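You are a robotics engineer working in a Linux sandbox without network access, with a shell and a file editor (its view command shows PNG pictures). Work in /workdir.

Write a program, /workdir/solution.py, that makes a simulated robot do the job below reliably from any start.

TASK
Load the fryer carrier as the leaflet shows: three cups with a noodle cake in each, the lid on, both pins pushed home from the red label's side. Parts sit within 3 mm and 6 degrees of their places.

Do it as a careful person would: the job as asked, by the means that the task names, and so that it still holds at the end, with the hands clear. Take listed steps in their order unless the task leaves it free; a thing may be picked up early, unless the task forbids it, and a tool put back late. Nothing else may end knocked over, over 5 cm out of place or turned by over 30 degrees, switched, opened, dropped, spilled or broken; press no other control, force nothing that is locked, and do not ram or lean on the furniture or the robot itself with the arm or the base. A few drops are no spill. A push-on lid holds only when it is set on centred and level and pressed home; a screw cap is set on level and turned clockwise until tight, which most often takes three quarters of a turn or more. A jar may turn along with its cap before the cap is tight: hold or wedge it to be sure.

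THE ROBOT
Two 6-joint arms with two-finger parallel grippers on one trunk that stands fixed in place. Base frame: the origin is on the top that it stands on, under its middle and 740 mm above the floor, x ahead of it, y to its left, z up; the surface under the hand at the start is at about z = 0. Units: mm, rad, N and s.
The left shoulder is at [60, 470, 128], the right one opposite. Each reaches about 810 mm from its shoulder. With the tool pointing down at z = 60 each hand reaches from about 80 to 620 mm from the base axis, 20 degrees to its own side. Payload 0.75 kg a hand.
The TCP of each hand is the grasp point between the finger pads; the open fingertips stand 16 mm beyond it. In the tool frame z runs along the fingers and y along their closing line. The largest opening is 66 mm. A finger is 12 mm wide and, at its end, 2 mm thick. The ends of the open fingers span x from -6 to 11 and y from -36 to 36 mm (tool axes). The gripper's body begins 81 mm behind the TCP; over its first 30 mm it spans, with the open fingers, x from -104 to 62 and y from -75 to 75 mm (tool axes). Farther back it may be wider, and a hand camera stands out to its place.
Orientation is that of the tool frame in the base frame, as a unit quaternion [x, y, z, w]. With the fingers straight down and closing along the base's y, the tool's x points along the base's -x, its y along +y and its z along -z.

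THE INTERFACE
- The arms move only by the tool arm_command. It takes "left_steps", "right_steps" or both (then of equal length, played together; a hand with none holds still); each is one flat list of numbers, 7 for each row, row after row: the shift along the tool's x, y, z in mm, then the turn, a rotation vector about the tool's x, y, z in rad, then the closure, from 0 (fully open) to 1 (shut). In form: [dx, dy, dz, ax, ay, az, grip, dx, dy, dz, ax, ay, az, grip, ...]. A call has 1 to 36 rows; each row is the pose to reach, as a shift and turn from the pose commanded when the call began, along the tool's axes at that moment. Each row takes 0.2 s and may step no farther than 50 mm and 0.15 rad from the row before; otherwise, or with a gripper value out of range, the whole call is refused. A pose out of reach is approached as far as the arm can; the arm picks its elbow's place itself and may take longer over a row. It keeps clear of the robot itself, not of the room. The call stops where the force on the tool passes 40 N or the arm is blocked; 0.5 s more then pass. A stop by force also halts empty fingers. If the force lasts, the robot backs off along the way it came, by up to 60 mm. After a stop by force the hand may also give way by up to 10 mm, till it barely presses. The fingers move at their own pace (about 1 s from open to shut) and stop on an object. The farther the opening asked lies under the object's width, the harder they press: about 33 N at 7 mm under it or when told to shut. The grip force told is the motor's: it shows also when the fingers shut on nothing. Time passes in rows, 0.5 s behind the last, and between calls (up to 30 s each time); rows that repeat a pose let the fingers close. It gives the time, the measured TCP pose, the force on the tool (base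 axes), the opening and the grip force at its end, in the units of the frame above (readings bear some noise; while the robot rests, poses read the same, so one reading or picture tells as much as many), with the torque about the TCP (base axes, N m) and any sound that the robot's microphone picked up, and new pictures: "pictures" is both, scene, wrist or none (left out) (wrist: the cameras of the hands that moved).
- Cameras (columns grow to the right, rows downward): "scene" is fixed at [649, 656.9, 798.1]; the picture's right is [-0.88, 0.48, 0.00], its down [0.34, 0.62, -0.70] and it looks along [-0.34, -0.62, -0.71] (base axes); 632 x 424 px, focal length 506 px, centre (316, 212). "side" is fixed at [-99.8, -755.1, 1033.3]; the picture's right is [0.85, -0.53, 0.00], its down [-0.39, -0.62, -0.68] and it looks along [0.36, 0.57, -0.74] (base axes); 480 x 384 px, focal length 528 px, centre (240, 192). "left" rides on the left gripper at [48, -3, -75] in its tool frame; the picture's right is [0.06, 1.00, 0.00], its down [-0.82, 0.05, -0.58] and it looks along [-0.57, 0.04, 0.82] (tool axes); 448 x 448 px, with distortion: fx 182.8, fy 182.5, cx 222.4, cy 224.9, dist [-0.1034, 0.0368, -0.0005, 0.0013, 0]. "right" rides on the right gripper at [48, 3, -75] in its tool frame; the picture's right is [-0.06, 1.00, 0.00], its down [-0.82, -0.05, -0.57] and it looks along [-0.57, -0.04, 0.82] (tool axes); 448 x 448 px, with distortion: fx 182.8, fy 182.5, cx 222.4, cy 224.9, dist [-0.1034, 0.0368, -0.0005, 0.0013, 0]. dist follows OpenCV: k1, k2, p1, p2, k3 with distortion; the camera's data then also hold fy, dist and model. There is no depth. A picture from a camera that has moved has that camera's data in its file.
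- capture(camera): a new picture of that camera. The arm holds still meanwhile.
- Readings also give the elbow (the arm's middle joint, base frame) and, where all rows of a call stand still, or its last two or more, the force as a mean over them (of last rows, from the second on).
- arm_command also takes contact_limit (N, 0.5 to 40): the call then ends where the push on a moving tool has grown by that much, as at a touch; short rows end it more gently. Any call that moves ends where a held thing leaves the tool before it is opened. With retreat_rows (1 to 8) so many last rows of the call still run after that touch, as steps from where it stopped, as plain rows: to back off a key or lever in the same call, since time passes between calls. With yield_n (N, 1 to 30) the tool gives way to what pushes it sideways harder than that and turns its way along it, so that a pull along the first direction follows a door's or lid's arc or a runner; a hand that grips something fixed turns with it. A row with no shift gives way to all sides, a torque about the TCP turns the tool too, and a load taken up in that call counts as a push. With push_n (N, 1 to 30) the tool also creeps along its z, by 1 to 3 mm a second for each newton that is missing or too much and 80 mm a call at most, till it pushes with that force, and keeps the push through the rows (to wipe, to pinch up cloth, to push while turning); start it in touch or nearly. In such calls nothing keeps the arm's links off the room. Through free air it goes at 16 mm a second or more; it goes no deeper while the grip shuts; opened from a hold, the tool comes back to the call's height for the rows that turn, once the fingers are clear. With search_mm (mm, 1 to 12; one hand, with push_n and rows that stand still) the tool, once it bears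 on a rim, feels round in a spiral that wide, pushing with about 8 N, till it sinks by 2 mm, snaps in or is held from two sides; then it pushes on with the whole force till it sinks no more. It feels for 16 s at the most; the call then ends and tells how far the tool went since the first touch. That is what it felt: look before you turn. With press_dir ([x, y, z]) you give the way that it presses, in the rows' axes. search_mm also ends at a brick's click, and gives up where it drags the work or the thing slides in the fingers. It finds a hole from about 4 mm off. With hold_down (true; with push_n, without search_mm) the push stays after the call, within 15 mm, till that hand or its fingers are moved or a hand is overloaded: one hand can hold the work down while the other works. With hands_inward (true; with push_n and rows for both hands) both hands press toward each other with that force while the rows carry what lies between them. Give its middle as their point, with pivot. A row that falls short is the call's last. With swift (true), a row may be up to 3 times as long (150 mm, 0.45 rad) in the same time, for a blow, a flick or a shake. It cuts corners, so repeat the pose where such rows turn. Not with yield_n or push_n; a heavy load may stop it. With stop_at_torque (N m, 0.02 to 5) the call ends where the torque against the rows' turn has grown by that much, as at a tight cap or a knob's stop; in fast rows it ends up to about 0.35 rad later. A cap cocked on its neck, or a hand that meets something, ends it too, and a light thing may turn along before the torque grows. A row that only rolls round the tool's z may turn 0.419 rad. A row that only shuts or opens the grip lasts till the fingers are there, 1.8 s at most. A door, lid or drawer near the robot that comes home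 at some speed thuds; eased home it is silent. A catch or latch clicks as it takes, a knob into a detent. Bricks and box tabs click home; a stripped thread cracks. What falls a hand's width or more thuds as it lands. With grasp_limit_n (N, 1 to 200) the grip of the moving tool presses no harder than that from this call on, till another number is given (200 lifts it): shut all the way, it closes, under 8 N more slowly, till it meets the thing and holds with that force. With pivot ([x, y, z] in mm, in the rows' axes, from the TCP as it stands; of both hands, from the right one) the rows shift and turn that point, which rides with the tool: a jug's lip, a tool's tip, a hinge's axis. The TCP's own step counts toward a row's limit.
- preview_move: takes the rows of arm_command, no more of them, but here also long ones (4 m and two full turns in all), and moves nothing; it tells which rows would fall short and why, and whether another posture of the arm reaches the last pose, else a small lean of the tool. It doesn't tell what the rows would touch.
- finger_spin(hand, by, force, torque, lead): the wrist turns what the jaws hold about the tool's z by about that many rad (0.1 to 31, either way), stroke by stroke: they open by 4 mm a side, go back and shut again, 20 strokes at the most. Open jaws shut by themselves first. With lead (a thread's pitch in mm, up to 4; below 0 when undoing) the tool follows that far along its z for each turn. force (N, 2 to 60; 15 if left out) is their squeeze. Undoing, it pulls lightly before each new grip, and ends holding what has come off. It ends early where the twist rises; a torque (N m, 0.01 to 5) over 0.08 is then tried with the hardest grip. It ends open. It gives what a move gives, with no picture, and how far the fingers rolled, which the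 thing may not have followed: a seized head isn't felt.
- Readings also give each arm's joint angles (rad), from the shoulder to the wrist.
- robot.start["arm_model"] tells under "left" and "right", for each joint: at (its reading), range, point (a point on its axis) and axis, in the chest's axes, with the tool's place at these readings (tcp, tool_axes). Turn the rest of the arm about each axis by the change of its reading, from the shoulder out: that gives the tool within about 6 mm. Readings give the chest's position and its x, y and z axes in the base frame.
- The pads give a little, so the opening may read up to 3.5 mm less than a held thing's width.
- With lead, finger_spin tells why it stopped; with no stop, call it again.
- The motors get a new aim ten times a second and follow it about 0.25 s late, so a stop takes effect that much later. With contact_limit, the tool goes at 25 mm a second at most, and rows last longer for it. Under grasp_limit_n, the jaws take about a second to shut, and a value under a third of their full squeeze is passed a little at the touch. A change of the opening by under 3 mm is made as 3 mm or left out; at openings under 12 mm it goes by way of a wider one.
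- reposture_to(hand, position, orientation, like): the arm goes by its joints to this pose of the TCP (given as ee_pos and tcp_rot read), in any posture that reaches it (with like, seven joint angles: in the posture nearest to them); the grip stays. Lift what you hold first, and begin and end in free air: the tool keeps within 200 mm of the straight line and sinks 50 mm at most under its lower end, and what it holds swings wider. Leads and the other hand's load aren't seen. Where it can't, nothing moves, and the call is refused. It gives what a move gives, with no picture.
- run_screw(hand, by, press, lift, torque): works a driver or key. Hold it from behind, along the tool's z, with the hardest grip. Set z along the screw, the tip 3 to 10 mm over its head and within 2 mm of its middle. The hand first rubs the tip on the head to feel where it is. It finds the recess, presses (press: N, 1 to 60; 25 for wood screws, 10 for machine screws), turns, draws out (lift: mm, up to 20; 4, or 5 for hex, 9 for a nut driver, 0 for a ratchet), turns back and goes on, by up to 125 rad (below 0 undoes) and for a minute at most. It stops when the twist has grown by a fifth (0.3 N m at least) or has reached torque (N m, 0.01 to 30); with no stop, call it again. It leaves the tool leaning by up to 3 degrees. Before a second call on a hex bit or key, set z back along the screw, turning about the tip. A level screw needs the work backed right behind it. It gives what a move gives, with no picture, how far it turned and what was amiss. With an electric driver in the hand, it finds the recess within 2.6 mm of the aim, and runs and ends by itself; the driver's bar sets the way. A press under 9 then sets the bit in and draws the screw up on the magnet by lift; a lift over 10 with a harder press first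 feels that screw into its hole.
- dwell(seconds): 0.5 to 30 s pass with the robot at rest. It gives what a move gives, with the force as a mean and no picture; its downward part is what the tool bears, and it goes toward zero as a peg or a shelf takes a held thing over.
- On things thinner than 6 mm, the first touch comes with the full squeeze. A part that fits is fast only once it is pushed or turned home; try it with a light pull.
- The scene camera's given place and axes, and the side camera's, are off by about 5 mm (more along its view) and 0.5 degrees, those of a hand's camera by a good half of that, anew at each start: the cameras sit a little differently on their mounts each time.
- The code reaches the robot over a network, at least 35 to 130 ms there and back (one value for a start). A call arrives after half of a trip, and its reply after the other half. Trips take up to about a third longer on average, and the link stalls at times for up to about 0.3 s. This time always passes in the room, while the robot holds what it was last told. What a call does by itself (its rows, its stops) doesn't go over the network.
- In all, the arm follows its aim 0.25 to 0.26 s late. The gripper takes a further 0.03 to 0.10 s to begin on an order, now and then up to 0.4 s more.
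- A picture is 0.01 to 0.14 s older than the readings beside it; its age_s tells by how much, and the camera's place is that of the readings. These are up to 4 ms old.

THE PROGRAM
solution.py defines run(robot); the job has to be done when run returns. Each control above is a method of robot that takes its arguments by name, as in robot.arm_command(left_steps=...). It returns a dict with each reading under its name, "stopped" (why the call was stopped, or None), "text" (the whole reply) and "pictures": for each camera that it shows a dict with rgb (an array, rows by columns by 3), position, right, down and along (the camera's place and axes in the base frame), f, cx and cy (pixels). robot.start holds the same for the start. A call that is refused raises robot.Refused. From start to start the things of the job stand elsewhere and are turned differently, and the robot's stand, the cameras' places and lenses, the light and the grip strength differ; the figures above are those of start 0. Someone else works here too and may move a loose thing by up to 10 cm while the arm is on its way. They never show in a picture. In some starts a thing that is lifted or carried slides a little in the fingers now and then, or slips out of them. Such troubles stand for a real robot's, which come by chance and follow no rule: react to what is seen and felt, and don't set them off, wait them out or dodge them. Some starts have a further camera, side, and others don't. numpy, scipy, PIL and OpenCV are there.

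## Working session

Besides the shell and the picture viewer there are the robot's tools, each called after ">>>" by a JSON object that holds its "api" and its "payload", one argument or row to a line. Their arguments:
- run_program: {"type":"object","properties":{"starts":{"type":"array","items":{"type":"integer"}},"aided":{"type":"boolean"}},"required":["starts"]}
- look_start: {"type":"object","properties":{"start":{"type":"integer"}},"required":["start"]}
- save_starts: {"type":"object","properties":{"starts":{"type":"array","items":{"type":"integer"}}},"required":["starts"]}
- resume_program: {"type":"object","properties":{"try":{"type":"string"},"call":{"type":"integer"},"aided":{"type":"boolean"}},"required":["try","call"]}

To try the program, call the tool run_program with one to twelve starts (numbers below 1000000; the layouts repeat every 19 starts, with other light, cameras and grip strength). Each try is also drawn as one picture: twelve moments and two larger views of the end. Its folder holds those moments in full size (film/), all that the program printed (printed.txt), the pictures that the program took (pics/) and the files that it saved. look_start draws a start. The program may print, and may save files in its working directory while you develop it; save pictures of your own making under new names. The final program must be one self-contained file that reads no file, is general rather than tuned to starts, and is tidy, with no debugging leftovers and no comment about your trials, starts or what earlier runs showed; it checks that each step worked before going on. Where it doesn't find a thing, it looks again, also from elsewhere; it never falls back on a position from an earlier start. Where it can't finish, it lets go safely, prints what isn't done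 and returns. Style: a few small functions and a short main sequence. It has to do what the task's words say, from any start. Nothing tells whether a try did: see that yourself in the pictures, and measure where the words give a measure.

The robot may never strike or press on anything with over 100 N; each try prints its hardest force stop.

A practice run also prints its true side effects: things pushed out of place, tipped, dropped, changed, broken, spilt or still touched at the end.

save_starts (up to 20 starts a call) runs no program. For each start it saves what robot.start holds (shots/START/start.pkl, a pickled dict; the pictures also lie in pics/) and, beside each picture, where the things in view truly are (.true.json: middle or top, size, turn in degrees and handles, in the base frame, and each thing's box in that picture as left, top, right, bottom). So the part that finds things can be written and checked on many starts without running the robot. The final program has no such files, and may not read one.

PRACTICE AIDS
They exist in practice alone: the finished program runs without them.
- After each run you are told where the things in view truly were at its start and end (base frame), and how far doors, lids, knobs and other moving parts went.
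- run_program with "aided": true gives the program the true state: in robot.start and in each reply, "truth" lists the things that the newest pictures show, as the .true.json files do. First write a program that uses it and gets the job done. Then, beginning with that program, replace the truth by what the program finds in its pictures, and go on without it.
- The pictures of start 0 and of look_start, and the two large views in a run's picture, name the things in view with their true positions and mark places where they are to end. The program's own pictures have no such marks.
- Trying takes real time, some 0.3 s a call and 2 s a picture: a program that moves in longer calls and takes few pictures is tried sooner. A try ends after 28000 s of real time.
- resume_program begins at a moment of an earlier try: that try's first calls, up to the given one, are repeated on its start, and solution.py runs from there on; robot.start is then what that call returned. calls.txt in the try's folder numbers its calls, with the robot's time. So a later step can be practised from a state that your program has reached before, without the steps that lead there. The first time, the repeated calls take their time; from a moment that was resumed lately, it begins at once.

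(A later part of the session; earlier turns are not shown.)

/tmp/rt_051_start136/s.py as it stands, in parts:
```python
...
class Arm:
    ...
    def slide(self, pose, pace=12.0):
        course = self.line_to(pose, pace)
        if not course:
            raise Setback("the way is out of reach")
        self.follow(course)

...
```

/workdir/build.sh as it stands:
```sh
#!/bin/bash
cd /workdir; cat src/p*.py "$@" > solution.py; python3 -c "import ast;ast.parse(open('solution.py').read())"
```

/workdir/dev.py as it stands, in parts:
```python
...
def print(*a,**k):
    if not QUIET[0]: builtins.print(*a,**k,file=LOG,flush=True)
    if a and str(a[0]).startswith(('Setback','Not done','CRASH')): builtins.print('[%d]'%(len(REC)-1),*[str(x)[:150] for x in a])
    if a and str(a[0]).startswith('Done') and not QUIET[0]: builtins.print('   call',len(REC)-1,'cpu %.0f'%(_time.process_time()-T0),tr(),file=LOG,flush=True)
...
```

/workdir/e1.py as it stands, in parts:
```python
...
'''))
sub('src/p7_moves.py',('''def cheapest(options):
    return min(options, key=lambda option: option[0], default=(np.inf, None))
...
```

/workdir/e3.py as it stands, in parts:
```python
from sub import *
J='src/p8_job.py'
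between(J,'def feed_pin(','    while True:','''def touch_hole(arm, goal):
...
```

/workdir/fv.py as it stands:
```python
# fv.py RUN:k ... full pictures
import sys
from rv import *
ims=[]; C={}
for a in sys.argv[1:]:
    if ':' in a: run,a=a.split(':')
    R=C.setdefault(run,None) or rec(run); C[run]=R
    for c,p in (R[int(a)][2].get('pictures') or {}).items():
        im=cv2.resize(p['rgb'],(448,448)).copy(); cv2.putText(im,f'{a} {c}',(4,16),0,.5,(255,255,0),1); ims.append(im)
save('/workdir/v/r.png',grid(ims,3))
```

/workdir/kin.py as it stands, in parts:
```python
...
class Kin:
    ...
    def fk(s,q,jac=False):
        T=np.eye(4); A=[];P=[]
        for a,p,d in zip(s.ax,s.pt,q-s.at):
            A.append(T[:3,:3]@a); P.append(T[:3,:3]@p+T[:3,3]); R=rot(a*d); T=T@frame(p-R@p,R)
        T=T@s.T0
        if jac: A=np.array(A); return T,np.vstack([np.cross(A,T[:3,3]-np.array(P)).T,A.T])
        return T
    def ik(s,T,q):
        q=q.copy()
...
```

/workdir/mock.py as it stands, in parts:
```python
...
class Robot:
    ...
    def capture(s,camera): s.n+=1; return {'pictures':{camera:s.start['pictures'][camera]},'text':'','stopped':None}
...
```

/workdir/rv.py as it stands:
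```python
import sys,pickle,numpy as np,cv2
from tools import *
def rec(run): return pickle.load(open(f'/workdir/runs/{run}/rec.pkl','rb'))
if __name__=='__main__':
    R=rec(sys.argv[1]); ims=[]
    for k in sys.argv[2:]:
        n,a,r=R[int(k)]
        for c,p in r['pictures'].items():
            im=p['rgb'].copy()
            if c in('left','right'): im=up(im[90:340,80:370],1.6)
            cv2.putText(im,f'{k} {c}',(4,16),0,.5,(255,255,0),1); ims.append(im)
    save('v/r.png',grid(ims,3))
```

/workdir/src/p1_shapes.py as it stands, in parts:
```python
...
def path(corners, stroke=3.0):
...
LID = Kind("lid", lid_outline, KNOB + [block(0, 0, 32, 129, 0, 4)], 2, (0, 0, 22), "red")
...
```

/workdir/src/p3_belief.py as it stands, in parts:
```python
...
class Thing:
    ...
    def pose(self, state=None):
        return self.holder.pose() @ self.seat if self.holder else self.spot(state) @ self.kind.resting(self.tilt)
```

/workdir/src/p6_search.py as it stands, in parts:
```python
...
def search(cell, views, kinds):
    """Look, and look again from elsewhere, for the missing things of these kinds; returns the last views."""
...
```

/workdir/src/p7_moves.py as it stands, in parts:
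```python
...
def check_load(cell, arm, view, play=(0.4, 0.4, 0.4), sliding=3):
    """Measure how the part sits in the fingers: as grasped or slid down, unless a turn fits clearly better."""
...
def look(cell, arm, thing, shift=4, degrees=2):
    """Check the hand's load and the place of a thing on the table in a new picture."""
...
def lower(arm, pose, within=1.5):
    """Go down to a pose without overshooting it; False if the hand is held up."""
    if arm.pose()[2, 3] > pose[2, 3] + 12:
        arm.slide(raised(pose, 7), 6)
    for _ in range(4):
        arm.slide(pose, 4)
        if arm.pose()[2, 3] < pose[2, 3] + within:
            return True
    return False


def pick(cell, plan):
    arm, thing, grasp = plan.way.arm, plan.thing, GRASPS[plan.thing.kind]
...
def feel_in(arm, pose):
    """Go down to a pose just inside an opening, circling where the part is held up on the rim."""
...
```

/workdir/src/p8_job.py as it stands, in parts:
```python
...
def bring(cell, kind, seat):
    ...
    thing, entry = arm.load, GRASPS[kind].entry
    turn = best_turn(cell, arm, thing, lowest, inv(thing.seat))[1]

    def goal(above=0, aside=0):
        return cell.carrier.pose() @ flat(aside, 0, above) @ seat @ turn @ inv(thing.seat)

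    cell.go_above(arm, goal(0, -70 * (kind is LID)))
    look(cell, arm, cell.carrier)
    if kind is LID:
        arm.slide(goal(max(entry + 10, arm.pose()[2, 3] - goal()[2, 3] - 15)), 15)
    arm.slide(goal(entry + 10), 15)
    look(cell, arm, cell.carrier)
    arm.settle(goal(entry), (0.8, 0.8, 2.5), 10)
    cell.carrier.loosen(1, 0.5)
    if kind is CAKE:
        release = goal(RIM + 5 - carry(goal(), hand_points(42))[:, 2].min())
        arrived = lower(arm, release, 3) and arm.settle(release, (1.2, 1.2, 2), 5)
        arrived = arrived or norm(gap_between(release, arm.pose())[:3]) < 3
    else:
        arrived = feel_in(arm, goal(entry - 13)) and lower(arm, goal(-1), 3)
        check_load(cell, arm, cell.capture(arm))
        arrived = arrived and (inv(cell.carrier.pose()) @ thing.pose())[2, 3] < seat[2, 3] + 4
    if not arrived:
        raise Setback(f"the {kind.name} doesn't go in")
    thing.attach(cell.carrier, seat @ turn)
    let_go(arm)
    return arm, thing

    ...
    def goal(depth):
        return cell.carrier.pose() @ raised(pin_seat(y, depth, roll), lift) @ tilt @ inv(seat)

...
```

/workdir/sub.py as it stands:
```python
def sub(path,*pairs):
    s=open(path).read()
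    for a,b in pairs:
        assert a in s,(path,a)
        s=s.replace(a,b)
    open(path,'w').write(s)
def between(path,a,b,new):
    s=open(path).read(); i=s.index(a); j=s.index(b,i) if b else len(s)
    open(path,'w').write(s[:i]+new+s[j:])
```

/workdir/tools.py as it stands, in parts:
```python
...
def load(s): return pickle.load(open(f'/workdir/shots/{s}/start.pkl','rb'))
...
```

```bash
cd /workdir && python3 - <<'E'
import pickle
R=pickle.load(open('/workdir/runs/058_start152/rec.pkl','rb'))
for i in range(263,292):
    r=R[i][2]
    print(i,R[i][0],r.get('left_ee_pos'),r.get('left_force'),r.get('left_wrist_torque'),[(t['name'][-4:],t['centre'],t['yaw'],t['tilt']) for t in r.get('truth') or [] if r.get('pictures') and 'carrier' in t['name']])
E
python3 fv.py 058_start152:263 266 281
```

```text
263 capture None None None [('rier', [364.0, 50.0, 43.0], -90.0, 0), (' lid', [221.0, 50.0, 154.0], 90.0, 0)]
264 arm_command [288.5, 45.7, 146.7] [-8.3, 14.4, -6.1] [-0.25, -0.2, 0.06] []
265 arm_command [288.6, 48.0, 121.0] [1.2, -3.0, 3.7] [0.22, 0.21, 0.03] []
266 capture None None None [('rier', [364.0, 50.0, 43.0], -90.0, 0), (' lid', [290.0, 49.0, 111.0], 90.0, 0)]
267 arm_command [291.7, 49.2, 110.4] [1.3, -3.5, 2.5] [0.31, 0.11, -0.02] []
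268 arm_command [291.2, 48.8, 99.2] [2.1, -5.6, 6.1] [0.5, 0.25, -0.05] []
269 arm_command [291.3, 47.4, 91.3] [2.3, -7.5, 12.5] [0.55, 0.18, -0.14] []
270 arm_command [291.5, 47.2, 91.1] [1.0, -8.0, 25.9] [0.52, 0.39, -0.13] []
271 arm_command [291.7, 46.9, 90.6] [-3.2, -2.1, 31.1] [0.26, 0.27, -0.2] []
272 arm_command [291.7, 47.0, 90.2] [-3.7, -2.9, 34.2] [-0.12, 0.05, -0.06] []
273 arm_command [291.0, 47.3, 86.1] [0.9, -1.8, 3.7] [0.5, 0.11, -0.03] []
274 capture None None None [('rier', [365.0, 50.0, 43.0], -90.0, 0), (' lid', [292.0, 47.0, 81.0], 89.0, 7)]
275 arm_command [290.9, 46.0, 196.8] [-9.4, 14.1, -10.8] [-0.27, -0.22, 0.0] []
276 capture None None None [('rier', [365.0, 50.0, 43.0], -90.0, 0), (' lid', [293.0, 47.0, 192.0], 89.0, 8)]
277 capture None None None [('rier', [365.0, 50.0, 43.0], -90.0, 0), (' lid', [293.0, 47.0, 192.0], 89.0, 8)]
278 capture None None None [('rier', [365.0, 50.0, 43.0], -90.0, 0), (' lid', [293.0, 47.0, 192.0], 89.0, 8)]
279 arm_command [234.3, 55.3, 169.4] [8.0, -14.7, 0.2] [0.18, 0.04, -0.02] []
280 arm_command [220.9, 54.3, 163.1] [2.4, -4.8, 2.1] [0.23, 0.19, -0.01] []
281 capture None None None [('rier', [365.0, 50.0, 43.0], -90.0, 0), (' lid', [224.0, 54.0, 159.0], -90.0, 8)]
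282 arm_command [288.0, 50.2, 148.5] [-8.9, 16.7, -7.8] [-0.3, -0.04, 0.02] []
283 arm_command [289.6, 53.2, 115.9] [0.9, -3.4, 2.5] [0.23, 0.16, 0.0] []
284 capture None None None [('rier', [365.0, 50.0, 43.0], -90.0, 0), (' lid', [292.0, 53.0, 112.0], -90.0, 1)]
285 arm_command [288.7, 51.7, 103.5] [-0.8, 0.5, 1.2] [0.13, -0.02, -0.03] []
286 arm_command [290.5, 52.4, 103.6] [-3.0, 5.4, -5.4] [0.15, 0.12, 0.02] []
287 arm_command [290.1, 51.2, 105.9] [-1.6, 3.5, -8.5] [-0.17, -0.14, 0.0] []
288 arm_command [288.8, 50.1, 93.5] [0.7, -3.1, 4.7] [0.11, 0.21, -0.08] []
289 arm_command [289.3, 51.6, 79.3] [-0.1, -3.1, 3.3] [0.22, 0.21, -0.07] []
290 arm_command [289.2, 51.7, 74.1] [-1.4, -1.6, 6.0] [0.49, 0.14, -0.1] []
291 capture None None None [('rier', [365.0, 50.0, 43.0], -90.0, 0), (' lid', [291.0, 51.0, 70.0], -90.0, 1)]
```

View /workdir/runs/058_start152/ov/168.jpg

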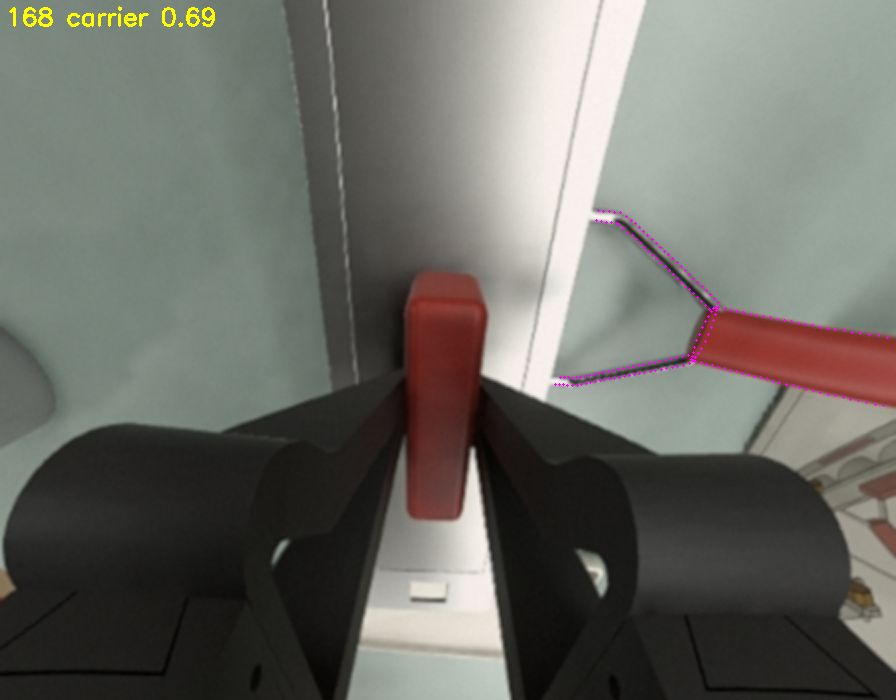

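```bash
cd /workdir && cat > ld.py <<'E'
import sys,glob,pickle,os,re,numpy as np
np.set_printoptions(precision=1,suppress=True)
for d in sorted(glob.glob('/workdir/runs/'+sys.argv[1])):
    if not os.path.exists(d+'/rec.pkl'): continue
    L=open(d+'/log.txt').read()
    m=re.search(r'PICK \[\d+\] lid.*?Done: lid',L,re.S)
    if not m: continue
    R=pickle.load(open(d+'/rec.pkl','rb')); S=m.group(0); out=[]
    for c,ln,mv,at in re.findall(r'\[(\d+)\] obse carrier \S+ len (\d+) moved (\[.*?\] \[.*?\]) at \[(.*?)\]',S):
        l=re.findall(r'\[%s\] meas lid .* at \[(.*?)\]'%c,S)
        T=R[int(c)][2].get('truth') or []; tc=[t for t in T if 'fryer' in t['name']]; tl=[t for t in T if 'lid' in t['name']]
        if len(l)<2 or not tc or not tl: continue
        a=np.radians(tc[0]['yaw']+90); M=np.array([[np.cos(a),np.sin(a)],[-np.sin(a),np.cos(a)]])
        true=M@(np.array(tc[0]['centre'][:2])-tl[0]['centre'][:2])-(74.5,0)
        est=M@(np.array(at.split(),float)-np.array(l[0].split(),float))[:2]
        out.append('%s len %s'%(est-true,ln))
    print(os.path.basename(d),re.search(r'lid (\w+) cost',S).group(1),*out,re.findall(r'feel \[\d+\] (\w+ \d+)',S),re.findall(r'lower \[\d+\] (\w+ \d+)',S)[1:])
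E
python3 ld.py '0[45][1258]_*'
```

```text
048_start129 left [-0.4 -1.1] len 653 [1.2 0.3] len 557 ['True 1'] ['True 2']
048_start131 left [ 0.1 -2.4] len 643 [-0.4 -2.8] len 530 ['True 1'] ['True 2']
048_start132 left [0.8 1.3] len 559 [ 5.3 -0.2] len 505 ['True 4'] ['True 3']
048_start133 left [0.9 1.4] len 689 [-0.2  1.7] len 545 ['True 3'] ['True 2']
048_start134 left [-0.2 -2.1] len 674 [ 2.9 -0.4] len 525 ['True 1'] ['True 2']
048_start135 left [0.5 2.6] len 620 [2.6 0.2] len 560 ['True 1'] ['True 2']
048_start139 left [1.4 0.7] len 423 [-0.1  2.7] len 508 ['True 1'] ['True 2']
048_start149 left [ 0.4 -1.6] len 666 [ 3.1 -0.3] len 534 ['True 1'] ['True 2']
051_start136 left [0.3 1. ] len 615 [1.9 0.1] len 547 ['True 1'] ['True 2']
051_start137 left [-0.1  0.6] len 682 [-2.   0.9] len 511 ['True 1'] ['True 2']
051_start138 left [ 0.3 -1.3] len 604 [-0.4  2.1] len 534 ['True 3'] ['True 2']
051_start140 left [-0.7  0.5] len 617 [-1.5  3. ] len 523 ['True 3'] ['True 2']
051_start141 left [-0.2  3.2] len 597 [-0.2  3.2] len 522 ['True 2'] ['True 2']
051_start142 left [ 0.9 -0.4] len 650 [ 0.3 -1.8] len 540 ['True 1'] ['True 2']
051_start143 left [-0.6 -2.4] len 667 [1.7 0.1] len 555 ['True 3'] ['True 2']
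051_start144 left [ 1.9 -1.8] len 605 [ 0.3 -1.2] len 525 ['True 1'] ['True 2']
052_start145 left [0.1 0.4] len 618 [2.5 0. ] len 538 ['True 3'] ['True 2']
052_start146 left [-0.5  0.8] len 640 [3.3 0.5] len 532 ['True 2'] ['True 3']
052_start147 left [ 0.4 -1.2] len 627 [-0.1 -1.5] len 528 ['True 1'] ['True 2']
052_start148 left [ 1.5 -0.1] len 614 [0.1 0.2] len 527 ['True 1'] ['True 2']
052_start150 left [ 1.1 -2.5] len 606 [2.1 0.7] len 535 ['True 1'] ['True 2']
052_start151 left [ 1.8 -1. ] len 600 [1.9 2.2] len 536 ['True 2'] ['True 2']
052_start154 left [1.2 2.2] len 613 [ 2.5 -0.2] len 541 ['True 1'] ['True 2']
052_start158 left [1.5 0.8] len 421 [-1.6  2.9] len 508 ['True 2'] ['True 2']
058_start152 left [ 1.3 -0.4] len 686 [3.1 0. ] len 546 [-0.1  3.2] len 550 [ 2.3 -0.2] len 544 ['True 1', 'True 1'] ['True 2']
058_start153 left [-0.  -0.7] len 687 [2.1 2. ] len 547 ['True 1'] ['True 2']
058_start155 left [0.3 2.3] len 606 [-0.6  2.5] len 523 ['True 1'] ['True 2']
058_start156 left [ 0.1 -1. ] len 674 [-1.1 -0.6] len 528 ['True 1'] ['True 2']
058_start157 left [0.3 1.5] len 609 [2.3 1.5] len 535 ['True 1'] ['True 2']
058_start159 left [-0.2  0.7] len 566 [-0.3  1.6] len 527 ['True 1'] ['True 2']
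058_start160 left [0.6 3.4] len 603 [-1.3  2.9] len 503 ['True 3'] ['True 2']
058_start161 left [ 0.2 -1.1] len 693 [-0.6 -1.2] len 520 ['True 1'] ['True 2']
```

```bash
cd /workdir && python3 - <<'E'
import cv2,numpy as np,re
ims=[]
for r in ['058_start152','058_start160','051_start141','052_start150']:
    L=open(f'runs/{r}/log.txt').read(); S=re.search(r'PICK \[\d+\] lid.*?Done: lid',L,re.S).group(0)
    k=int(re.search(r'fit (\d+) \[\d+\] obse carrier',S).group(1))
    ims.append(cv2.resize(cv2.imread(f'runs/{r}/ov/{k:03d}.jpg'),(768,600)))
cv2.imwrite('v/r.png',np.vstack([np.hstack(ims[:2]),np.hstack(ims[2:])]))
E
```

```text
(no output)
```

View /workdir/v/r.png

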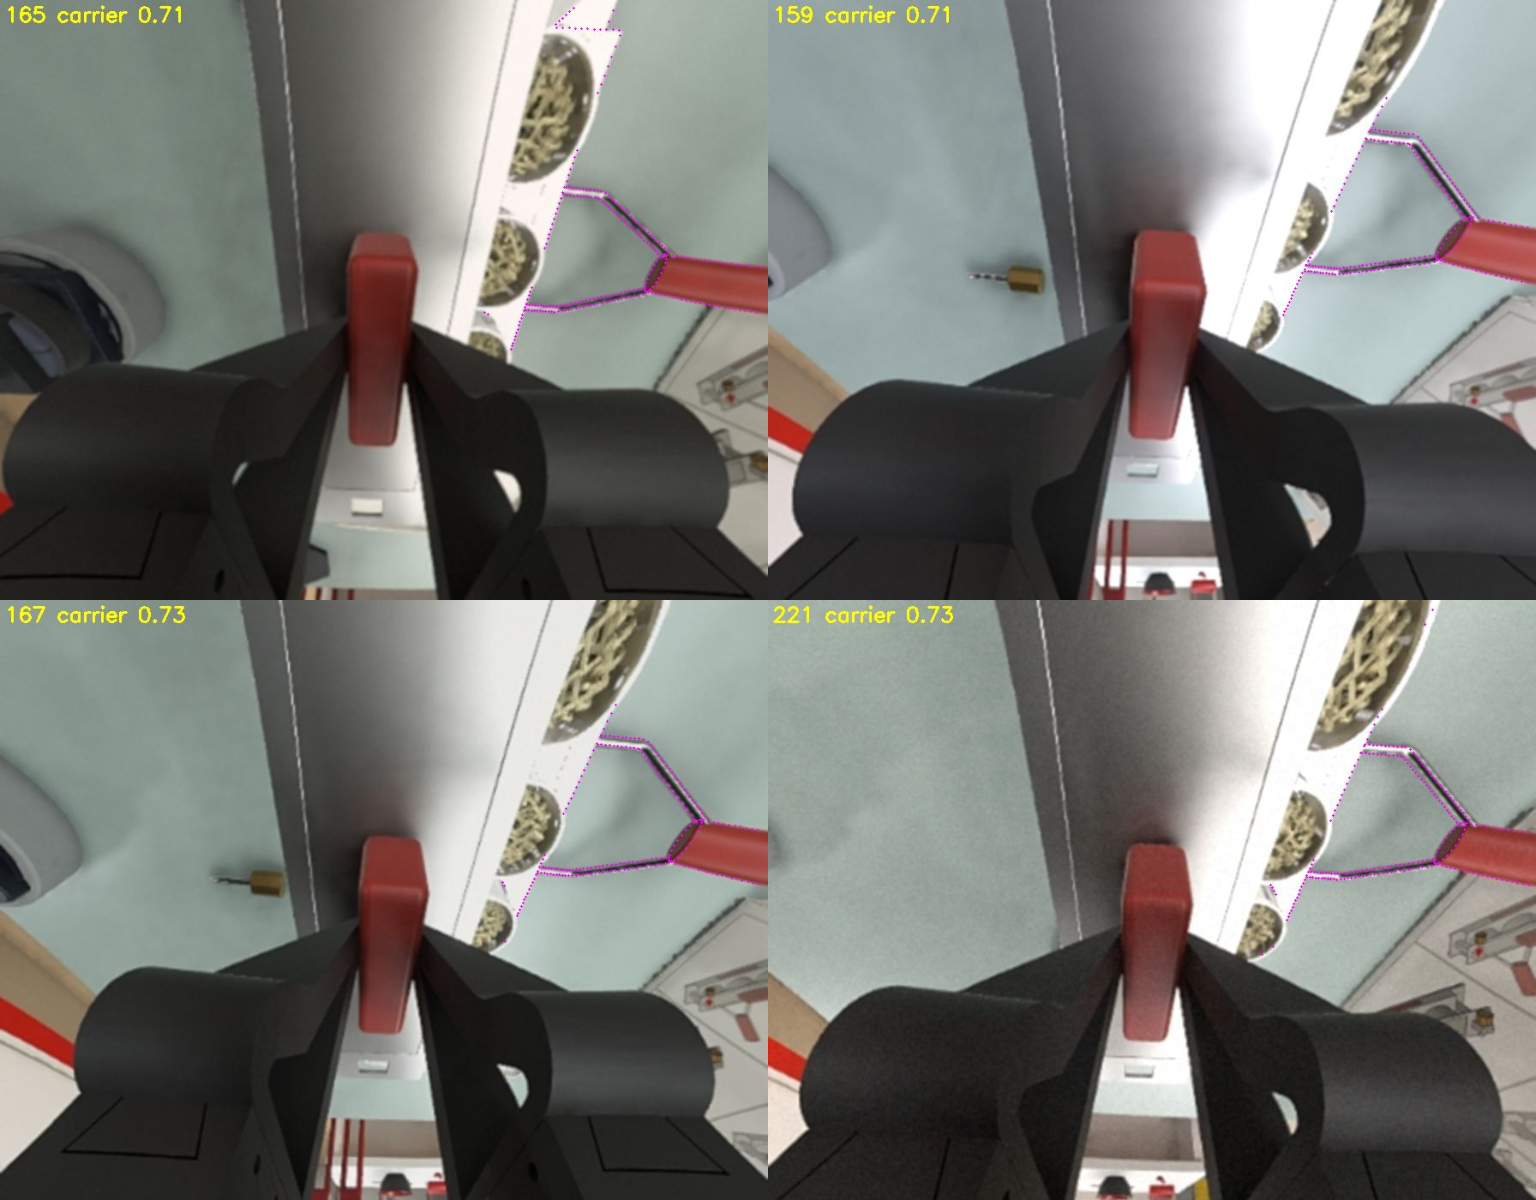

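```bash
cd /workdir && python3 - <<'E'
from sub import *
sub('ld.py',("out.append('%s len %s'%(est-true,ln))","pre=est-true-M@np.array(mv[1:].split(']')[0].split(),float)[:2]; out.append('%s>%s'%(pre,est-true)); A.append(np.r_[len(out),pre,est-true])"),("for d in sorted","A=[]\nfor d in sorted"))
open('ld.py','a').write("A=np.array(A)\nfor k in (1,2): print(k,np.sqrt((A[A[:,0]==k]**2).mean(0)),A[A[:,0]==k].mean(0))\n")
E
python3 ld.py '0[45][1258]_*'
```

```text
048_start129 left [-0.2 -0.8]>[-0.4 -1.1] [-0.6 -0.9]>[1.2 0.3] ['True 1'] ['True 2']
048_start131 left [-0.2 -1.7]>[ 0.1 -2.4] [ 0.4 -1.8]>[-0.4 -2.8] ['True 1'] ['True 2']
048_start132 left [ 1.7 -0.2]>[0.8 1.3] [ 0.7 -0.3]>[ 5.3 -0.2] ['True 4'] ['True 3']
048_start133 left [1.1 1.2]>[0.9 1.4] [0.8 2.1]>[-0.2  1.7] ['True 3'] ['True 2']
048_start134 left [-0.8 -0.6]>[-0.2 -2.1] [ 0.2 -0.4]>[ 2.9 -0.4] ['True 1'] ['True 2']
048_start135 left [0.8 2.9]>[0.5 2.6] [0.3 0.6]>[2.6 0.2] ['True 1'] ['True 2']
048_start139 left [ 2.1 -0.4]>[1.4 0.7] [1.1 0.9]>[-0.1  2.7] ['True 1'] ['True 2']
048_start149 left [ 0.4 -1.5]>[ 0.4 -1.6] [ 0.4 -1. ]>[ 3.1 -0.3] ['True 1'] ['True 2']
051_start136 left [ 0.4 -0.3]>[0.3 1. ] [0.3 0. ]>[1.9 0.1] ['True 1'] ['True 2']
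051_start137 left [-0.1  0.9]>[-0.1  0.6] [-0.3  0.4]>[-2.   0.9] ['True 1'] ['True 2']
051_start138 left [-0.9 -0.6]>[ 0.3 -1.3] [ 0.5 -0.3]>[-0.4  2.1] ['True 3'] ['True 2']
051_start140 left [-1.2  0.1]>[-0.7  0.5] [0.6 0.9]>[-1.5  3. ] ['True 3'] ['True 2']
051_start141 left [-0.6  2.6]>[-0.2  3.2] [-0.3  2.1]>[-0.2  3.2] ['True 2'] ['True 2']
051_start142 left [ 1. -1.]>[ 0.9 -0.4] [ 0.4 -1. ]>[ 0.3 -1.8] ['True 1'] ['True 2']
051_start143 left [-1.1 -2. ]>[-0.6 -2.4] [-0.2 -1.7]>[1.7 0.1] ['True 3'] ['True 2']
051_start144 left [0.5 0.4]>[ 1.9 -1.8] [ 1.  -0.8]>[ 0.3 -1.2] ['True 1'] ['True 2']
052_start145 left [-0.9 -0. ]>[0.1 0.4] [ 0.2 -0. ]>[2.5 0. ] ['True 3'] ['True 2']
052_start146 left [-0.9  0.7]>[-0.5  0.8] [-0.5  0. ]>[3.3 0.5] ['True 2'] ['True 3']
052_start147 left [-0.8 -1. ]>[ 0.4 -1.2] [ 0.4 -0.9]>[-0.1 -1.5] ['True 1'] ['True 2']
052_start148 left [0.6 0.3]>[ 1.5 -0.1] [ 1.4 -0.1]>[0.1 0.2] ['True 1'] ['True 2']
052_start150 left [-1.1 -1.1]>[ 1.1 -2.5] [ 0.5 -0.5]>[2.1 0.7] ['True 1'] ['True 2']
052_start151 left [ 1.5 -0.7]>[ 1.8 -1. ] [ 1. -1.]>[1.9 2.2] ['True 2'] ['True 2']
052_start154 left [-0.   1.8]>[1.2 2.2] [0.6 2.1]>[ 2.5 -0.2] ['True 1'] ['True 2']
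052_start158 left [1.9 1.2]>[1.5 0.8] [-0.9 -0.3]>[-1.6  2.9] ['True 2'] ['True 2']
058_start152 left [ 1.1 -0.6]>[ 1.3 -0.4] [-0.2 -1.1]>[3.1 0. ] [3.2 3.1]>[-0.1  3.2] [0.7 1.8]>[ 2.3 -0.2] ['True 1', 'True 1'] ['True 2']
058_start153 left [-2.   0.7]>[-0.  -0.7] [0.3 2. ]>[2.1 2. ] ['True 1'] ['True 2']
058_start155 left [-0.8  1.5]>[0.3 2.3] [0.6 0.6]>[-0.6  2.5] ['True 1'] ['True 2']
058_start156 left [-0.2 -1.2]>[ 0.1 -1. ] [ 1.2 -0.8]>[-1.1 -0.6] ['True 1'] ['True 2']
058_start157 left [-0.5  0.1]>[0.3 1.5] [0.2 1. ]>[2.3 1.5] ['True 1'] ['True 2']
058_start159 left [ 0.4 -0.9]>[-0.2  0.7] [0.5 0.6]>[-0.3  1.6] ['True 1'] ['True 2']
058_start160 left [0.1 1.9]>[0.6 3.4] [-0.2 -1. ]>[-1.3  2.9] ['True 3'] ['True 2']
058_start161 left [-0.3 -1.8]>[ 0.2 -1.1] [ 0.7 -1.3]>[-0.6 -1.2] ['True 1'] ['True 2']
1 [1.  1.  1.2 0.8 1.6] [1.  0.  0.  0.5 0.1]
2 [2.  0.6 1.1 2.  1.7] [ 2.   0.3 -0.1  0.9  0.7]
```

```bash
cd /workdir && python3 - <<'E'
from sub import *
sub('src/p8_job.py',('''    if kind is LID:
        arm.slide(goal(max(entry + 10, arm.pose()[2, 3] - goal()[2, 3] - 15)), 15)
    arm.slide(goal(entry + 10), 15)
    look(cell, arm, cell.carrier)
''','''    if kind is LID:  # It hides the carrier once it is over it.
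        arm.slide(goal(max(entry + 10, arm.pose()[2, 3] - goal()[2, 3] - 15)), 15)
        arm.slide(goal(entry + 10), 15)
        check_load(cell, arm, cell.capture(arm))
    else:
        arm.slide(goal(entry + 10), 15)
        look(cell, arm, cell.carrier)
'''),
('''feel_in(arm, goal(entry - 13)) and lower(arm, goal(-1), 3)''','''all(feel_in(arm, goal(above)) for above in range(entry - 13, 0, -11)) and lower(arm, goal(-1), 3)'''))
sub('src/p7_moves.py',('''        if arm.pose()[2, 3] < pose[2, 3] + within:
            return True
    return False


def pick''','''        if not within < arm.pose()[2, 3] - pose[2, 3] < 10:
            break
    return arm.pose()[2, 3] <= pose[2, 3] + within


def pick'''))
E
./build.sh dev.py && python3 mock.py 0 3
```

```text
[262] Not done: centring a cake in its cup
3 calls 492 39s DONE 
```

>>> {"api": "run_program", "payload": {
  "starts": [162,163,164,165,166,167,168,169,170,173],
  "aided": true
}}

```text
start 162: the program ran to its end; ended at 925 s after 530 calls; force stops 0; side effects: none; picture: runs/059_start162/film.png
truly, at the start (base frame, mm): fryer carrier middle [350.0, 48.0, 43.0], turned -88.0 degrees; perforated steel cup middle [425.0, 314.0, 23.0], turned -74.0 degrees; small noodle cake middle [246.0, -173.0, 22.0], turned -97.0 degrees; perforated steel cup middle [539.0, 282.0, 23.0], turned 0.0 degrees; small noodle cake middle [302.0, -255.0, 22.0], turned -57.0 degrees; perforated steel cup middle [331.0, 247.0, 23.0], turned -12.0 degrees; small noodle cake middle [375.0, -188.0, 22.0], turned -17.0 degrees; carrier lid middle [242.0, 452.0, 16.0], turned 47.0 degrees; brass locking pin middle [195.0, 228.0, 9.0], turned 100.0 degrees; brass locking pin middle [171.0, 85.0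, 9.0], turned 137.0 degrees; white cake dish middle [306.0, -217.0, 8.0], turned -97.0 degrees; leaflet middle [599.0, -235.0, 133.0], turned -86.0 degrees
truly, at the end (base frame, mm): fryer carrier middle [344.0, 48.0, 43.0], turned -88.0 degrees; perforated steel cup middle [270.0, 46.0, 31.0], turned -118.0 degrees; small noodle cake middle [269.0, 46.0, 30.0], turned -115.0 degrees; perforated steel cup middle [272.0, -22.0, 31.0], turned -47.0 degrees; perforated steel cup middle [266.0, 114.0, 31.0], turned -10.0 degrees; small noodle cake middle [267.0, 114.0, 30.0], turned 132.0 degrees; carrier lid middle [269.0, 45.0, 70.0], turned 92.0 degrees; brass locking pin middle [262.0, 157.0, 67.0], turned -88.0 degrees; brass locking pin middle [270.0, -67.0, 67.0], turned -87.0 degrees; white cake dish middle [306.0, -217.0, 8.0], turned -97.0 degrees; leaflet middle [599.0, -235.0, 133.0], turned -86.0 degrees
[160] Setback: the cake has slipped

start 163: the program ran to its end; ended at 774 s after 442 calls; force stops 0; side effects: none; picture: runs/059_start163/film.png
truly, at the start (base frame, mm): fryer carrier middle [357.0, 69.0, 43.0], turned -99.0 degrees; perforated steel cup middle [168.0, 162.0, 23.0], turned -121.0 degrees; small noodle cake middle [241.0, -219.0, 22.0], turned -93.0 degrees; perforated steel cup middle [165.0, 331.0, 23.0], turned 6.0 degrees; small noodle cake middle [302.0, -297.0, 22.0], turned -53.0 degrees; perforated steel cup middle [267.0, 291.0, 23.0], turned -75.0 degrees; small noodle cake middle [371.0, -226.0, 22.0], turned -13.0 degrees; carrier lid middle [501.0, 278.0, 16.0], turned -3.0 degrees; brass locking pin middle [41.0, 182.0, 9.0], turned -148.0 degrees; brass locking pin middle [163.0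, 19.0, 9.0], turned -37.0 degrees; white cake dish middle [304.0, -259.0, 8.0], turned -93.0 degrees; leaflet middle [621.0, -194.0, 133.0], turned -91.0 degrees
truly, at the end (base frame, mm): fryer carrier middle [354.0, 71.0, 43.0], turned -99.0 degrees; perforated steel cup middle [281.0, 83.0, 31.0], turned -111.0 degrees; small noodle cake middle [281.0, 83.0, 30.0], turned -114.0 degrees; perforated steel cup middle [291.0, 149.0, 31.0], turned -154.0 degrees; small noodle cake middle [292.0, 148.0, 30.0], turned -91.0 degrees; perforated steel cup middle [270.0, 16.0, 31.0], turned -83.0 degrees; small noodle cake middle [268.0, 17.0, 30.0], turned 50.0 degrees; carrier lid middle [280.0, 82.0, 70.0], turned -98.0 degrees; brass locking pin middle [294.0, 193.0, 67.0], turned -99.0 degrees; brass locking pin middle [260.0, -28.0, 67.0], turned -99.0 degrees; white cake dish middle [304.0, -259.0, 8.0], turned -93.0 degrees; leaflet middle [621.0, -194.0, 133.0], turned -91.0 degrees
[66] Setback: the cup is not where it was
[161] Setback: the right arm stopped in row 1 (right hand): the held thing left the tool; the commanded pose is now the measured one

start 164: the program ran to its end; ended at 870 s after 471 calls; force stops 0; side effects: none; picture: runs/059_start164/film.png
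truly, at the start (base frame, mm): fryer carrier middle [359.0, 69.0, 43.0], turned -86.0 degrees; perforated steel cup middle [109.0, 152.0, 23.0], turned 174.0 degrees; small noodle cake middle [224.0, -212.0, 22.0], turned -97.0 degrees; perforated steel cup middle [228.0, 372.0, 23.0], turned -13.0 degrees; small noodle cake middle [279.0, -294.0, 22.0], turned -57.0 degrees; perforated steel cup middle [230.0, 267.0, 23.0], turned -157.0 degrees; small noodle cake middle [353.0, -228.0, 22.0], turned -17.0 degrees; carrier lid middle [568.0, 297.0, 16.0], turned 3.0 degrees; brass locking pin middle [151.0, 244.0, 9.0], turned -164.0 degrees; brass locking pin middle [112.0, 36.0, 9.0], turned 80.0 degrees; white cake dish middle [283.0, -257.0, 8.0], turned -97.0 degrees; leaflet middle [616.0, -128.0, 133.0], turned -89.0 degrees
truly, at the end (base frame, mm): fryer carrier middle [354.0, 63.0, 43.0], turned -85.0 degrees; perforated steel cup middle [285.0, -9.0, 31.0], turned -166.0 degrees; small noodle cake middle [284.0, -8.0, 30.0], turned -95.0 degrees; perforated steel cup middle [280.0, 57.0, 31.0], turned 7.0 degrees; small noodle cake middle [280.0, 59.0, 30.0], turned -69.0 degrees; perforated steel cup middle [273.0, 126.0, 31.0], turned 178.0 degrees; small noodle cake middle [273.0, 126.0, 30.0], turned -91.0 degrees; carrier lid middle [279.0, 57.0, 70.0], turned -85.0 degrees; brass locking pin middle [268.0, 169.0, 67.0], turned -86.0 degrees; brass locking pin middle [285.0, -55.0, 67.0], turned -85.0 degrees; white cake dish middle [283.0, -257.0, 8.0], turned -97.0 degrees
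[159] Setback: the right arm stopped in row 1 (right hand): the held thing left the tool; the commanded pose is now the measured one

start 165: the program ran to its end; ended at 1002 s after 564 calls; force stops 0; side effects: none; picture: runs/059_start165/film.png
truly, at the start (base frame, mm): fryer carrier middle [430.0, 100.0, 43.0], turned -89.0 degrees; perforated steel cup middle [243.0, 159.0, 23.0], turned -25.0 degrees; small noodle cake middle [322.0, -184.0, 22.0], turned -77.0 degrees; perforated steel cup middle [635.0, 452.0, 23.0], turned 46.0 degrees; small noodle cake middle [402.0, -242.0, 22.0], turned -37.0 degrees; perforated steel cup middle [526.0, 293.0, 23.0], turned 15.0 degrees; small noodle cake middle [448.0, -154.0, 22.0], turned 3.0 degrees; carrier lid middle [226.0, 360.0, 16.0], turned -84.0 degrees; brass locking pin middle [433.0, 304.0, 9.0], turned 119.0 degrees; brass locking pin middle [199.0, -76.0, 9.0], turned 177.0 degrees; white cake dish middle [393.0, -205.0, 8.0], turned -77.0 degrees; leaflet middle [684.0, -127.0, 133.0], turned -90.0 degrees
truly, at the end (base frame, mm): fryer carrier middle [420.0, 98.0, 43.0], turned -91.0 degrees; perforated steel cup middle [345.0, 31.0, 31.0], turned -57.0 degrees; small noodle cake middle [346.0, 166.0, 30.0], turned -36.0 degrees; perforated steel cup middle [346.0, 167.0, 31.0], turned 4.0 degrees; small noodle cake middle [345.0, 99.0, 30.0], turned -125.0 degrees; perforated steel cup middle [345.0, 99.0, 31.0], turned 34.0 degrees; small noodle cake middle [346.0, 33.0, 30.0], turned 58.0 degrees; carrier lid middle [345.0, 98.0, 70.0], turned 89.0 degrees; brass locking pin middle [344.0, 211.0, 67.0], turned -91.0 degrees; brass locking pin middle [342.0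, -13.0, 67.0], turned -91.0 degrees; white cake dish middle [393.0, -205.0, 8.0], turned -77.0 degrees
[72] Setback: the left arm stopped in row 5 (left hand): the held thing left the tool; the commanded pose is now the measured one
[147] Setback: the cup doesn't go in
[179] Setback: the left arm stopped in row 6 (left hand): the held thing left the tool; the commanded pose is now the measured one
[254] Setback: the right arm stopped in row 2 (right hand): the held thing left the tool; the commanded pose is now the measured one
[311] Setback: the right arm stopped in row 6 (right hand): the held thing left the tool; the commanded pose is now the measured one

start 166: the program ran to its end; ended at 872 s after 446 calls; force stops 0; side effects: none; picture: runs/059_start166/film.png
truly, at the start (base frame, mm): fryer carrier middle [387.0, 71.0, 43.0], turned -91.0 degrees; perforated steel cup middle [216.0, 402.0, 23.0], turned 43.0 degrees; small noodle cake middle [133.0, -184.0, 22.0], turned -84.0 degrees; perforated steel cup middle [71.0, 321.0, 23.0], turned -40.0 degrees; small noodle cake middle [205.0, -253.0, 22.0], turned -44.0 degrees; perforated steel cup middle [312.0, 319.0, 23.0], turned -16.0 degrees; small noodle cake middle [262.0, -172.0, 22.0], turned -4.0 degrees; carrier lid middle [535.0, 392.0, 16.0], turned 68.0 degrees; brass locking pin middle [134.0, -4.0, 9.0], turned 72.0 degrees; brass locking pin middle [402.0, -126.0, 9.0], turned -118.0 degrees; white cake dish middle [201.0, -215.0, 8.0], turned -84.0 degrees; leaflet middle [631.0, -169.0, 133.0], turned -91.0 degrees
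truly, at the end (base frame, mm): fryer carrier middle [382.0, 71.0, 43.0], turned -91.0 degrees; perforated steel cup middle [308.0, 72.0, 31.0], turned 55.0 degrees; small noodle cake middle [307.0, 5.0, 30.0], turned -70.0 degrees; perforated steel cup middle [308.0, 140.0, 31.0], turned -11.0 degrees; small noodle cake middle [307.0, 139.0, 30.0], turned -150.0 degrees; perforated steel cup middle [306.0, 4.0, 31.0], turned -48.0 degrees; small noodle cake middle [308.0, 72.0, 30.0], turned 53.0 degrees; carrier lid middle [308.0, 71.0, 70.0], turned -91.0 degrees; brass locking pin middle [306.0, 184.0, 67.0], turned -91.0 degrees; brass locking pin middle [303.0, -40.0, 67.0], turned -91.0 degrees; white cake dish middle [201.0, -215.0, 8.0], turned -84.0 degrees

start 167: the program ran to its end; ended at 790 s after 440 calls; force stops 0; side effects: none; picture: runs/059_start167/film.png
truly, at the start (base frame, mm): fryer carrier middle [377.0, 37.0, 43.0], turned -90.0 degrees; perforated steel cup middle [147.0, 135.0, 23.0], turned 95.0 degrees; small noodle cake middle [268.0, -209.0, 22.0], turned -98.0 degrees; perforated steel cup middle [24.0, 245.0, 23.0], turned -75.0 degrees; small noodle cake middle [321.0, -293.0, 22.0], turned -58.0 degrees; perforated steel cup middle [174.0, 379.0, 23.0], turned -67.0 degrees; small noodle cake middle [397.0, -228.0, 22.0], turned -18.0 degrees; carrier lid middle [464.0, 368.0, 16.0], turned -120.0 degrees; brass locking pin middle [166.0, 266.0, 9.0], turned 53.0 degrees; brass locking pin middle [107.0, 10.0, 9.0], turned -43.0 degrees; white cake dish middle [327.0, -255.0, 8.0], turned -98.0 degrees; leaflet middle [633.0, -196.0, 133.0], turned -91.0 degrees
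truly, at the end (base frame, mm): fryer carrier middle [370.0, 36.0, 43.0], turned -90.0 degrees; perforated steel cup middle [294.0, -32.0, 31.0], turned 106.0 degrees; small noodle cake middle [295.0, 103.0, 30.0], turned -162.0 degrees; perforated steel cup middle [295.0, 36.0, 31.0], turned -46.0 degrees; small noodle cake middle [294.0, -31.0, 30.0], turned -54.0 degrees; perforated steel cup middle [296.0, 103.0, 31.0], turned -82.0 degrees; small noodle cake middle [294.0, 37.0, 30.0], turned -21.0 degrees; carrier lid middle [295.0, 35.0, 70.0], turned 90.0 degrees; brass locking pin middle [293.0, 148.0, 67.0], turned -90.0 degrees; brass locking pin middle [291.0, -76.0, 67.0], turned -90.0 degrees; white cake dish middle [327.0, -255.0, 8.0], turned -98.0 degrees; leaflet middle [633.0, -196.0, 133.0], turned -91.0 degrees

start 168: the program ran to its end; ended at 917 s after 481 calls; force stops 0; side effects: none; picture: runs/059_start168/film.png
truly, at the start (base frame, mm): fryer carrier middle [212.0, 117.0, 43.0], turned -101.0 degrees; perforated steel cup middle [-81.0, 129.0, 23.0], turned -133.0 degrees; small noodle cake middle [129.0, -180.0, 22.0], turned -70.0 degrees; perforated steel cup middle [-63.0, 343.0, 23.0], turned 130.0 degrees; small noodle cake middle [216.0, -228.0, 22.0], turned -30.0 degrees; perforated steel cup middle [178.0, 336.0, 23.0], turned -87.0 degrees; small noodle cake middle [251.0, -135.0, 22.0], turned 10.0 degrees; carrier lid middle [341.0, 452.0, 16.0], turned -118.0 degrees; brass locking pin middle [84.0, 308.0, 9.0], turned -50.0 degrees; brass locking pin middle [29.0, 184.0, 9.0], turned 163.0 degrees; leaflet middle [475.0, -94.0, 133.0], turned -88.0 degrees; white cake dish middle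 [203.0, -192.0, 8.0], turned -70.0 degrees
truly, at the end (base frame, mm): fryer carrier middle [235.0, 116.0, 43.0], turned -101.0 degrees; perforated steel cup middle [149.0, 63.0, 31.0], turned -55.0 degrees; small noodle cake middle [162.0, 129.0, 30.0], turned -21.0 degrees; perforated steel cup middle [173.0, 198.0, 31.0], turned -178.0 degrees; small noodle cake middle [172.0, 199.0, 30.0], turned -7.0 degrees; perforated steel cup middle [161.0, 129.0, 31.0], turned -66.0 degrees; small noodle cake middle [150.0, 64.0, 30.0], turned 24.0 degrees; carrier lid middle [161.0, 129.0, 70.0], turned 79.0 degrees; brass locking pin middle [179.0, 241.0, 67.0], turned -101.0 degrees; brass locking pin middle [138.0, 20.0, 67.0], turned -101.0 degrees; white cake dish middle [203.0, -192.0, 8.0], turned -70.0 degrees; leaflet middle [475.0, -94.0, 133.0], turned -88.0 degrees
[170] Setback: the right arm stopped in row 1 (right hand): the held thing left the tool; the commanded pose is now the measured one

start 169: the program ran to its end; ended at 1018 s after 541 calls; force stops 0; side effects: none; picture: runs/059_start169/film.png
truly, at the start (base frame, mm): fryer carrier middle [409.0, 119.0, 43.0], turned -86.0 degrees; perforated steel cup middle [89.0, 179.0, 23.0], turned -64.0 degrees; small noodle cake middle [303.0, -140.0, 22.0], turned -103.0 degrees; perforated steel cup middle [216.0, 170.0, 23.0], turned -40.0 degrees; small noodle cake middle [349.0, -227.0, 22.0], turned -63.0 degrees; perforated steel cup middle [175.0, 365.0, 23.0], turned -36.0 degrees; small noodle cake middle [429.0, -169.0, 22.0], turned -23.0 degrees; carrier lid middle [418.0, 438.0, 16.0], turned 79.0 degrees; brass locking pin middle [217.0, 270.0,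 9.0], turned -20.0 degrees; brass locking pin middle [131.0, 286.0, 9.0], turned -102.0 degrees; white cake dish middle [358.0, -190.0, 8.0], turned -103.0 degrees; leaflet middle [673.0, -129.0, 133.0], turned -89.0 degrees
truly, at the end (base frame, mm): fryer carrier middle [403.0, 118.0, 43.0], turned -86.0 degrees; perforated steel cup middle [335.0, 45.0, 31.0], turned -30.0 degrees; small noodle cake middle [329.0, 113.0, 30.0], turned 29.0 degrees; perforated steel cup middle [329.0, 113.0, 31.0], turned 53.0 degrees; small noodle cake middle [324.0, 181.0, 30.0], turned 3.0 degrees; perforated steel cup middle [325.0, 181.0, 31.0], turned -89.0 degrees; small noodle cake middle [334.0, 44.0, 30.0], turned 26.0 degrees; carrier lid middle [328.0, 113.0, 70.0], turned 94.0 degrees; brass locking pin middle [333.0, 1.0, 67.0], turned -85.0 degrees; brass locking pin middle [318.0, 225.0, 67.0], turned 94.0 degrees; white cake dish middle [358.0, -190.0, 8.0], turned -103.0 degrees
[434] Setback: the left arm stopped in row 7 (left hand): the held thing left the tool; the commanded pose is now the measured one

start 170: the program ran to its end; ended at 829 s after 460 calls; force stops 0; side effects: none; picture: runs/059_start170/film.png
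truly, at the start (base frame, mm): fryer carrier middle [435.0, 32.0, 43.0], turned -89.0 degrees; perforated steel cup middle [438.0, 354.0, 23.0], turned -130.0 degrees; small noodle cake middle [141.0, -204.0, 22.0], turned -84.0 degrees; perforated steel cup middle [306.0, 371.0, 23.0], turned 105.0 degrees; small noodle cake middle [213.0, -272.0, 22.0], turned -44.0 degrees; perforated steel cup middle [157.0, 346.0, 23.0], turned 29.0 degrees; small noodle cake middle [270.0, -191.0, 22.0], turned -4.0 degrees; carrier lid middle [385.0, 255.0, 16.0], turned 176.0 degrees; brass locking pin middle [227.0, 142.0, 9.0], turned 149.0 degrees; brass locking pin middle [501.0, -226.0, 9.0], turned -120.0 degrees; white cake dish middle [209.0, -234.0, 8.0], turned -84.0 degrees; leaflet middle [675.0, -246.0, 133.0], turned -90.0 degrees
truly, at the end (base frame, mm): fryer carrier middle [430.0, 31.0, 43.0], turned -90.0 degrees; perforated steel cup middle [356.0, -37.0, 31.0], turned 140.0 degrees; small noodle cake middle [356.0, 29.0, 30.0], turned -82.0 degrees; perforated steel cup middle [354.0, 30.0, 31.0], turned 77.0 degrees; small noodle cake middle [354.0, 97.0, 30.0], turned 47.0 degrees; perforated steel cup middle [355.0, 98.0, 31.0], turned -139.0 degrees; small noodle cake middle [356.0, -37.0, 30.0], turned 36.0 degrees; carrier lid middle [355.0, 30.0, 70.0], turned -90.0 degrees; brass locking pin middle [352.0, 142.0, 67.0], turned -90.0 degrees; brass locking pin middle [352.0, -82.0, 67.0], turned -89.0 degrees; white cake dish middle [209.0, -234.0, 8.0], turned -84.0 degrees
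[274] Setback: the left arm stopped in row 6 (left hand): the held thing left the tool; the commanded pose is now the measured one

start 173: the program ran to its end; ended at 1411 s after 811 calls; force stops 0; side effects: none; picture: runs/059_start173/film.png
truly, at the start (base frame, mm): fryer carrier middle [285.0, 138.0, 43.0], turned 95.0 degrees; perforated steel cup middle [50.0, 333.0, 23.0], turned -113.0 degrees; small noodle cake middle [130.0, -205.0, 22.0], turned -84.0 degrees; perforated steel cup middle [229.0, 444.0, 23.0], turned 106.0 degrees; small noodle cake middle [202.0, -273.0, 22.0], turned -44.0 degrees; perforated steel cup middle [322.0, 449.0, 23.0], turned 180.0 degrees; small noodle cake middle [260.0, -192.0, 22.0], turned -4.0 degrees; carrier lid middle [512.0, 251.0, 16.0], turned -69.0 degrees; brass locking pin middle [472.0, -3.0, 9.0], turned 4.0 degrees; brass locking pin middle [236.0, -47.0, 9.0], turned -55.0 degrees; leaflet middle [625.0, -125.0, 133.0], turned -89.0 degrees; white cake dish middle [199.0, -236.0, 8.0], turned -84.0 degrees
truly, at the end (base frame, mm): fryer carrier middle [243.0, 99.0, 43.0], turned 108.0 degrees; perforated steel cup middle [336.0, 58.0, 31.0], turned -63.0 degrees; small noodle cake middle [338.0, 59.0, 30.0], turned -158.0 degrees; perforated steel cup middle [314.0, 123.0, 31.0], turned 16.0 degrees; small noodle cake middle [295.0, 189.0, 30.0], turned -29.0 degrees; perforated steel cup middle [293.0, 188.0, 31.0], turned 139.0 degrees; small noodle cake middle [313.0, 125.0, 30.0], turned -58.0 degrees; carrier lid middle [313.0, 123.0, 70.0], turned -72.0 degrees; brass locking pin middle [352.0, 17.0, 67.0], turned 108.0 degrees; brass locking pin middle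 [282.0, 230.0, 67.0], turned 108.0 degrees; white cake dish middle [199.0, -236.0, 8.0], turned -84.0 degrees
[132] Setback: the cup is not where it was
[212] Setback: the right arm stopped in row 1 (right hand): the held thing left the tool; the commanded pose is now the measured one
[600] Setback: the pin doesn't go in
```

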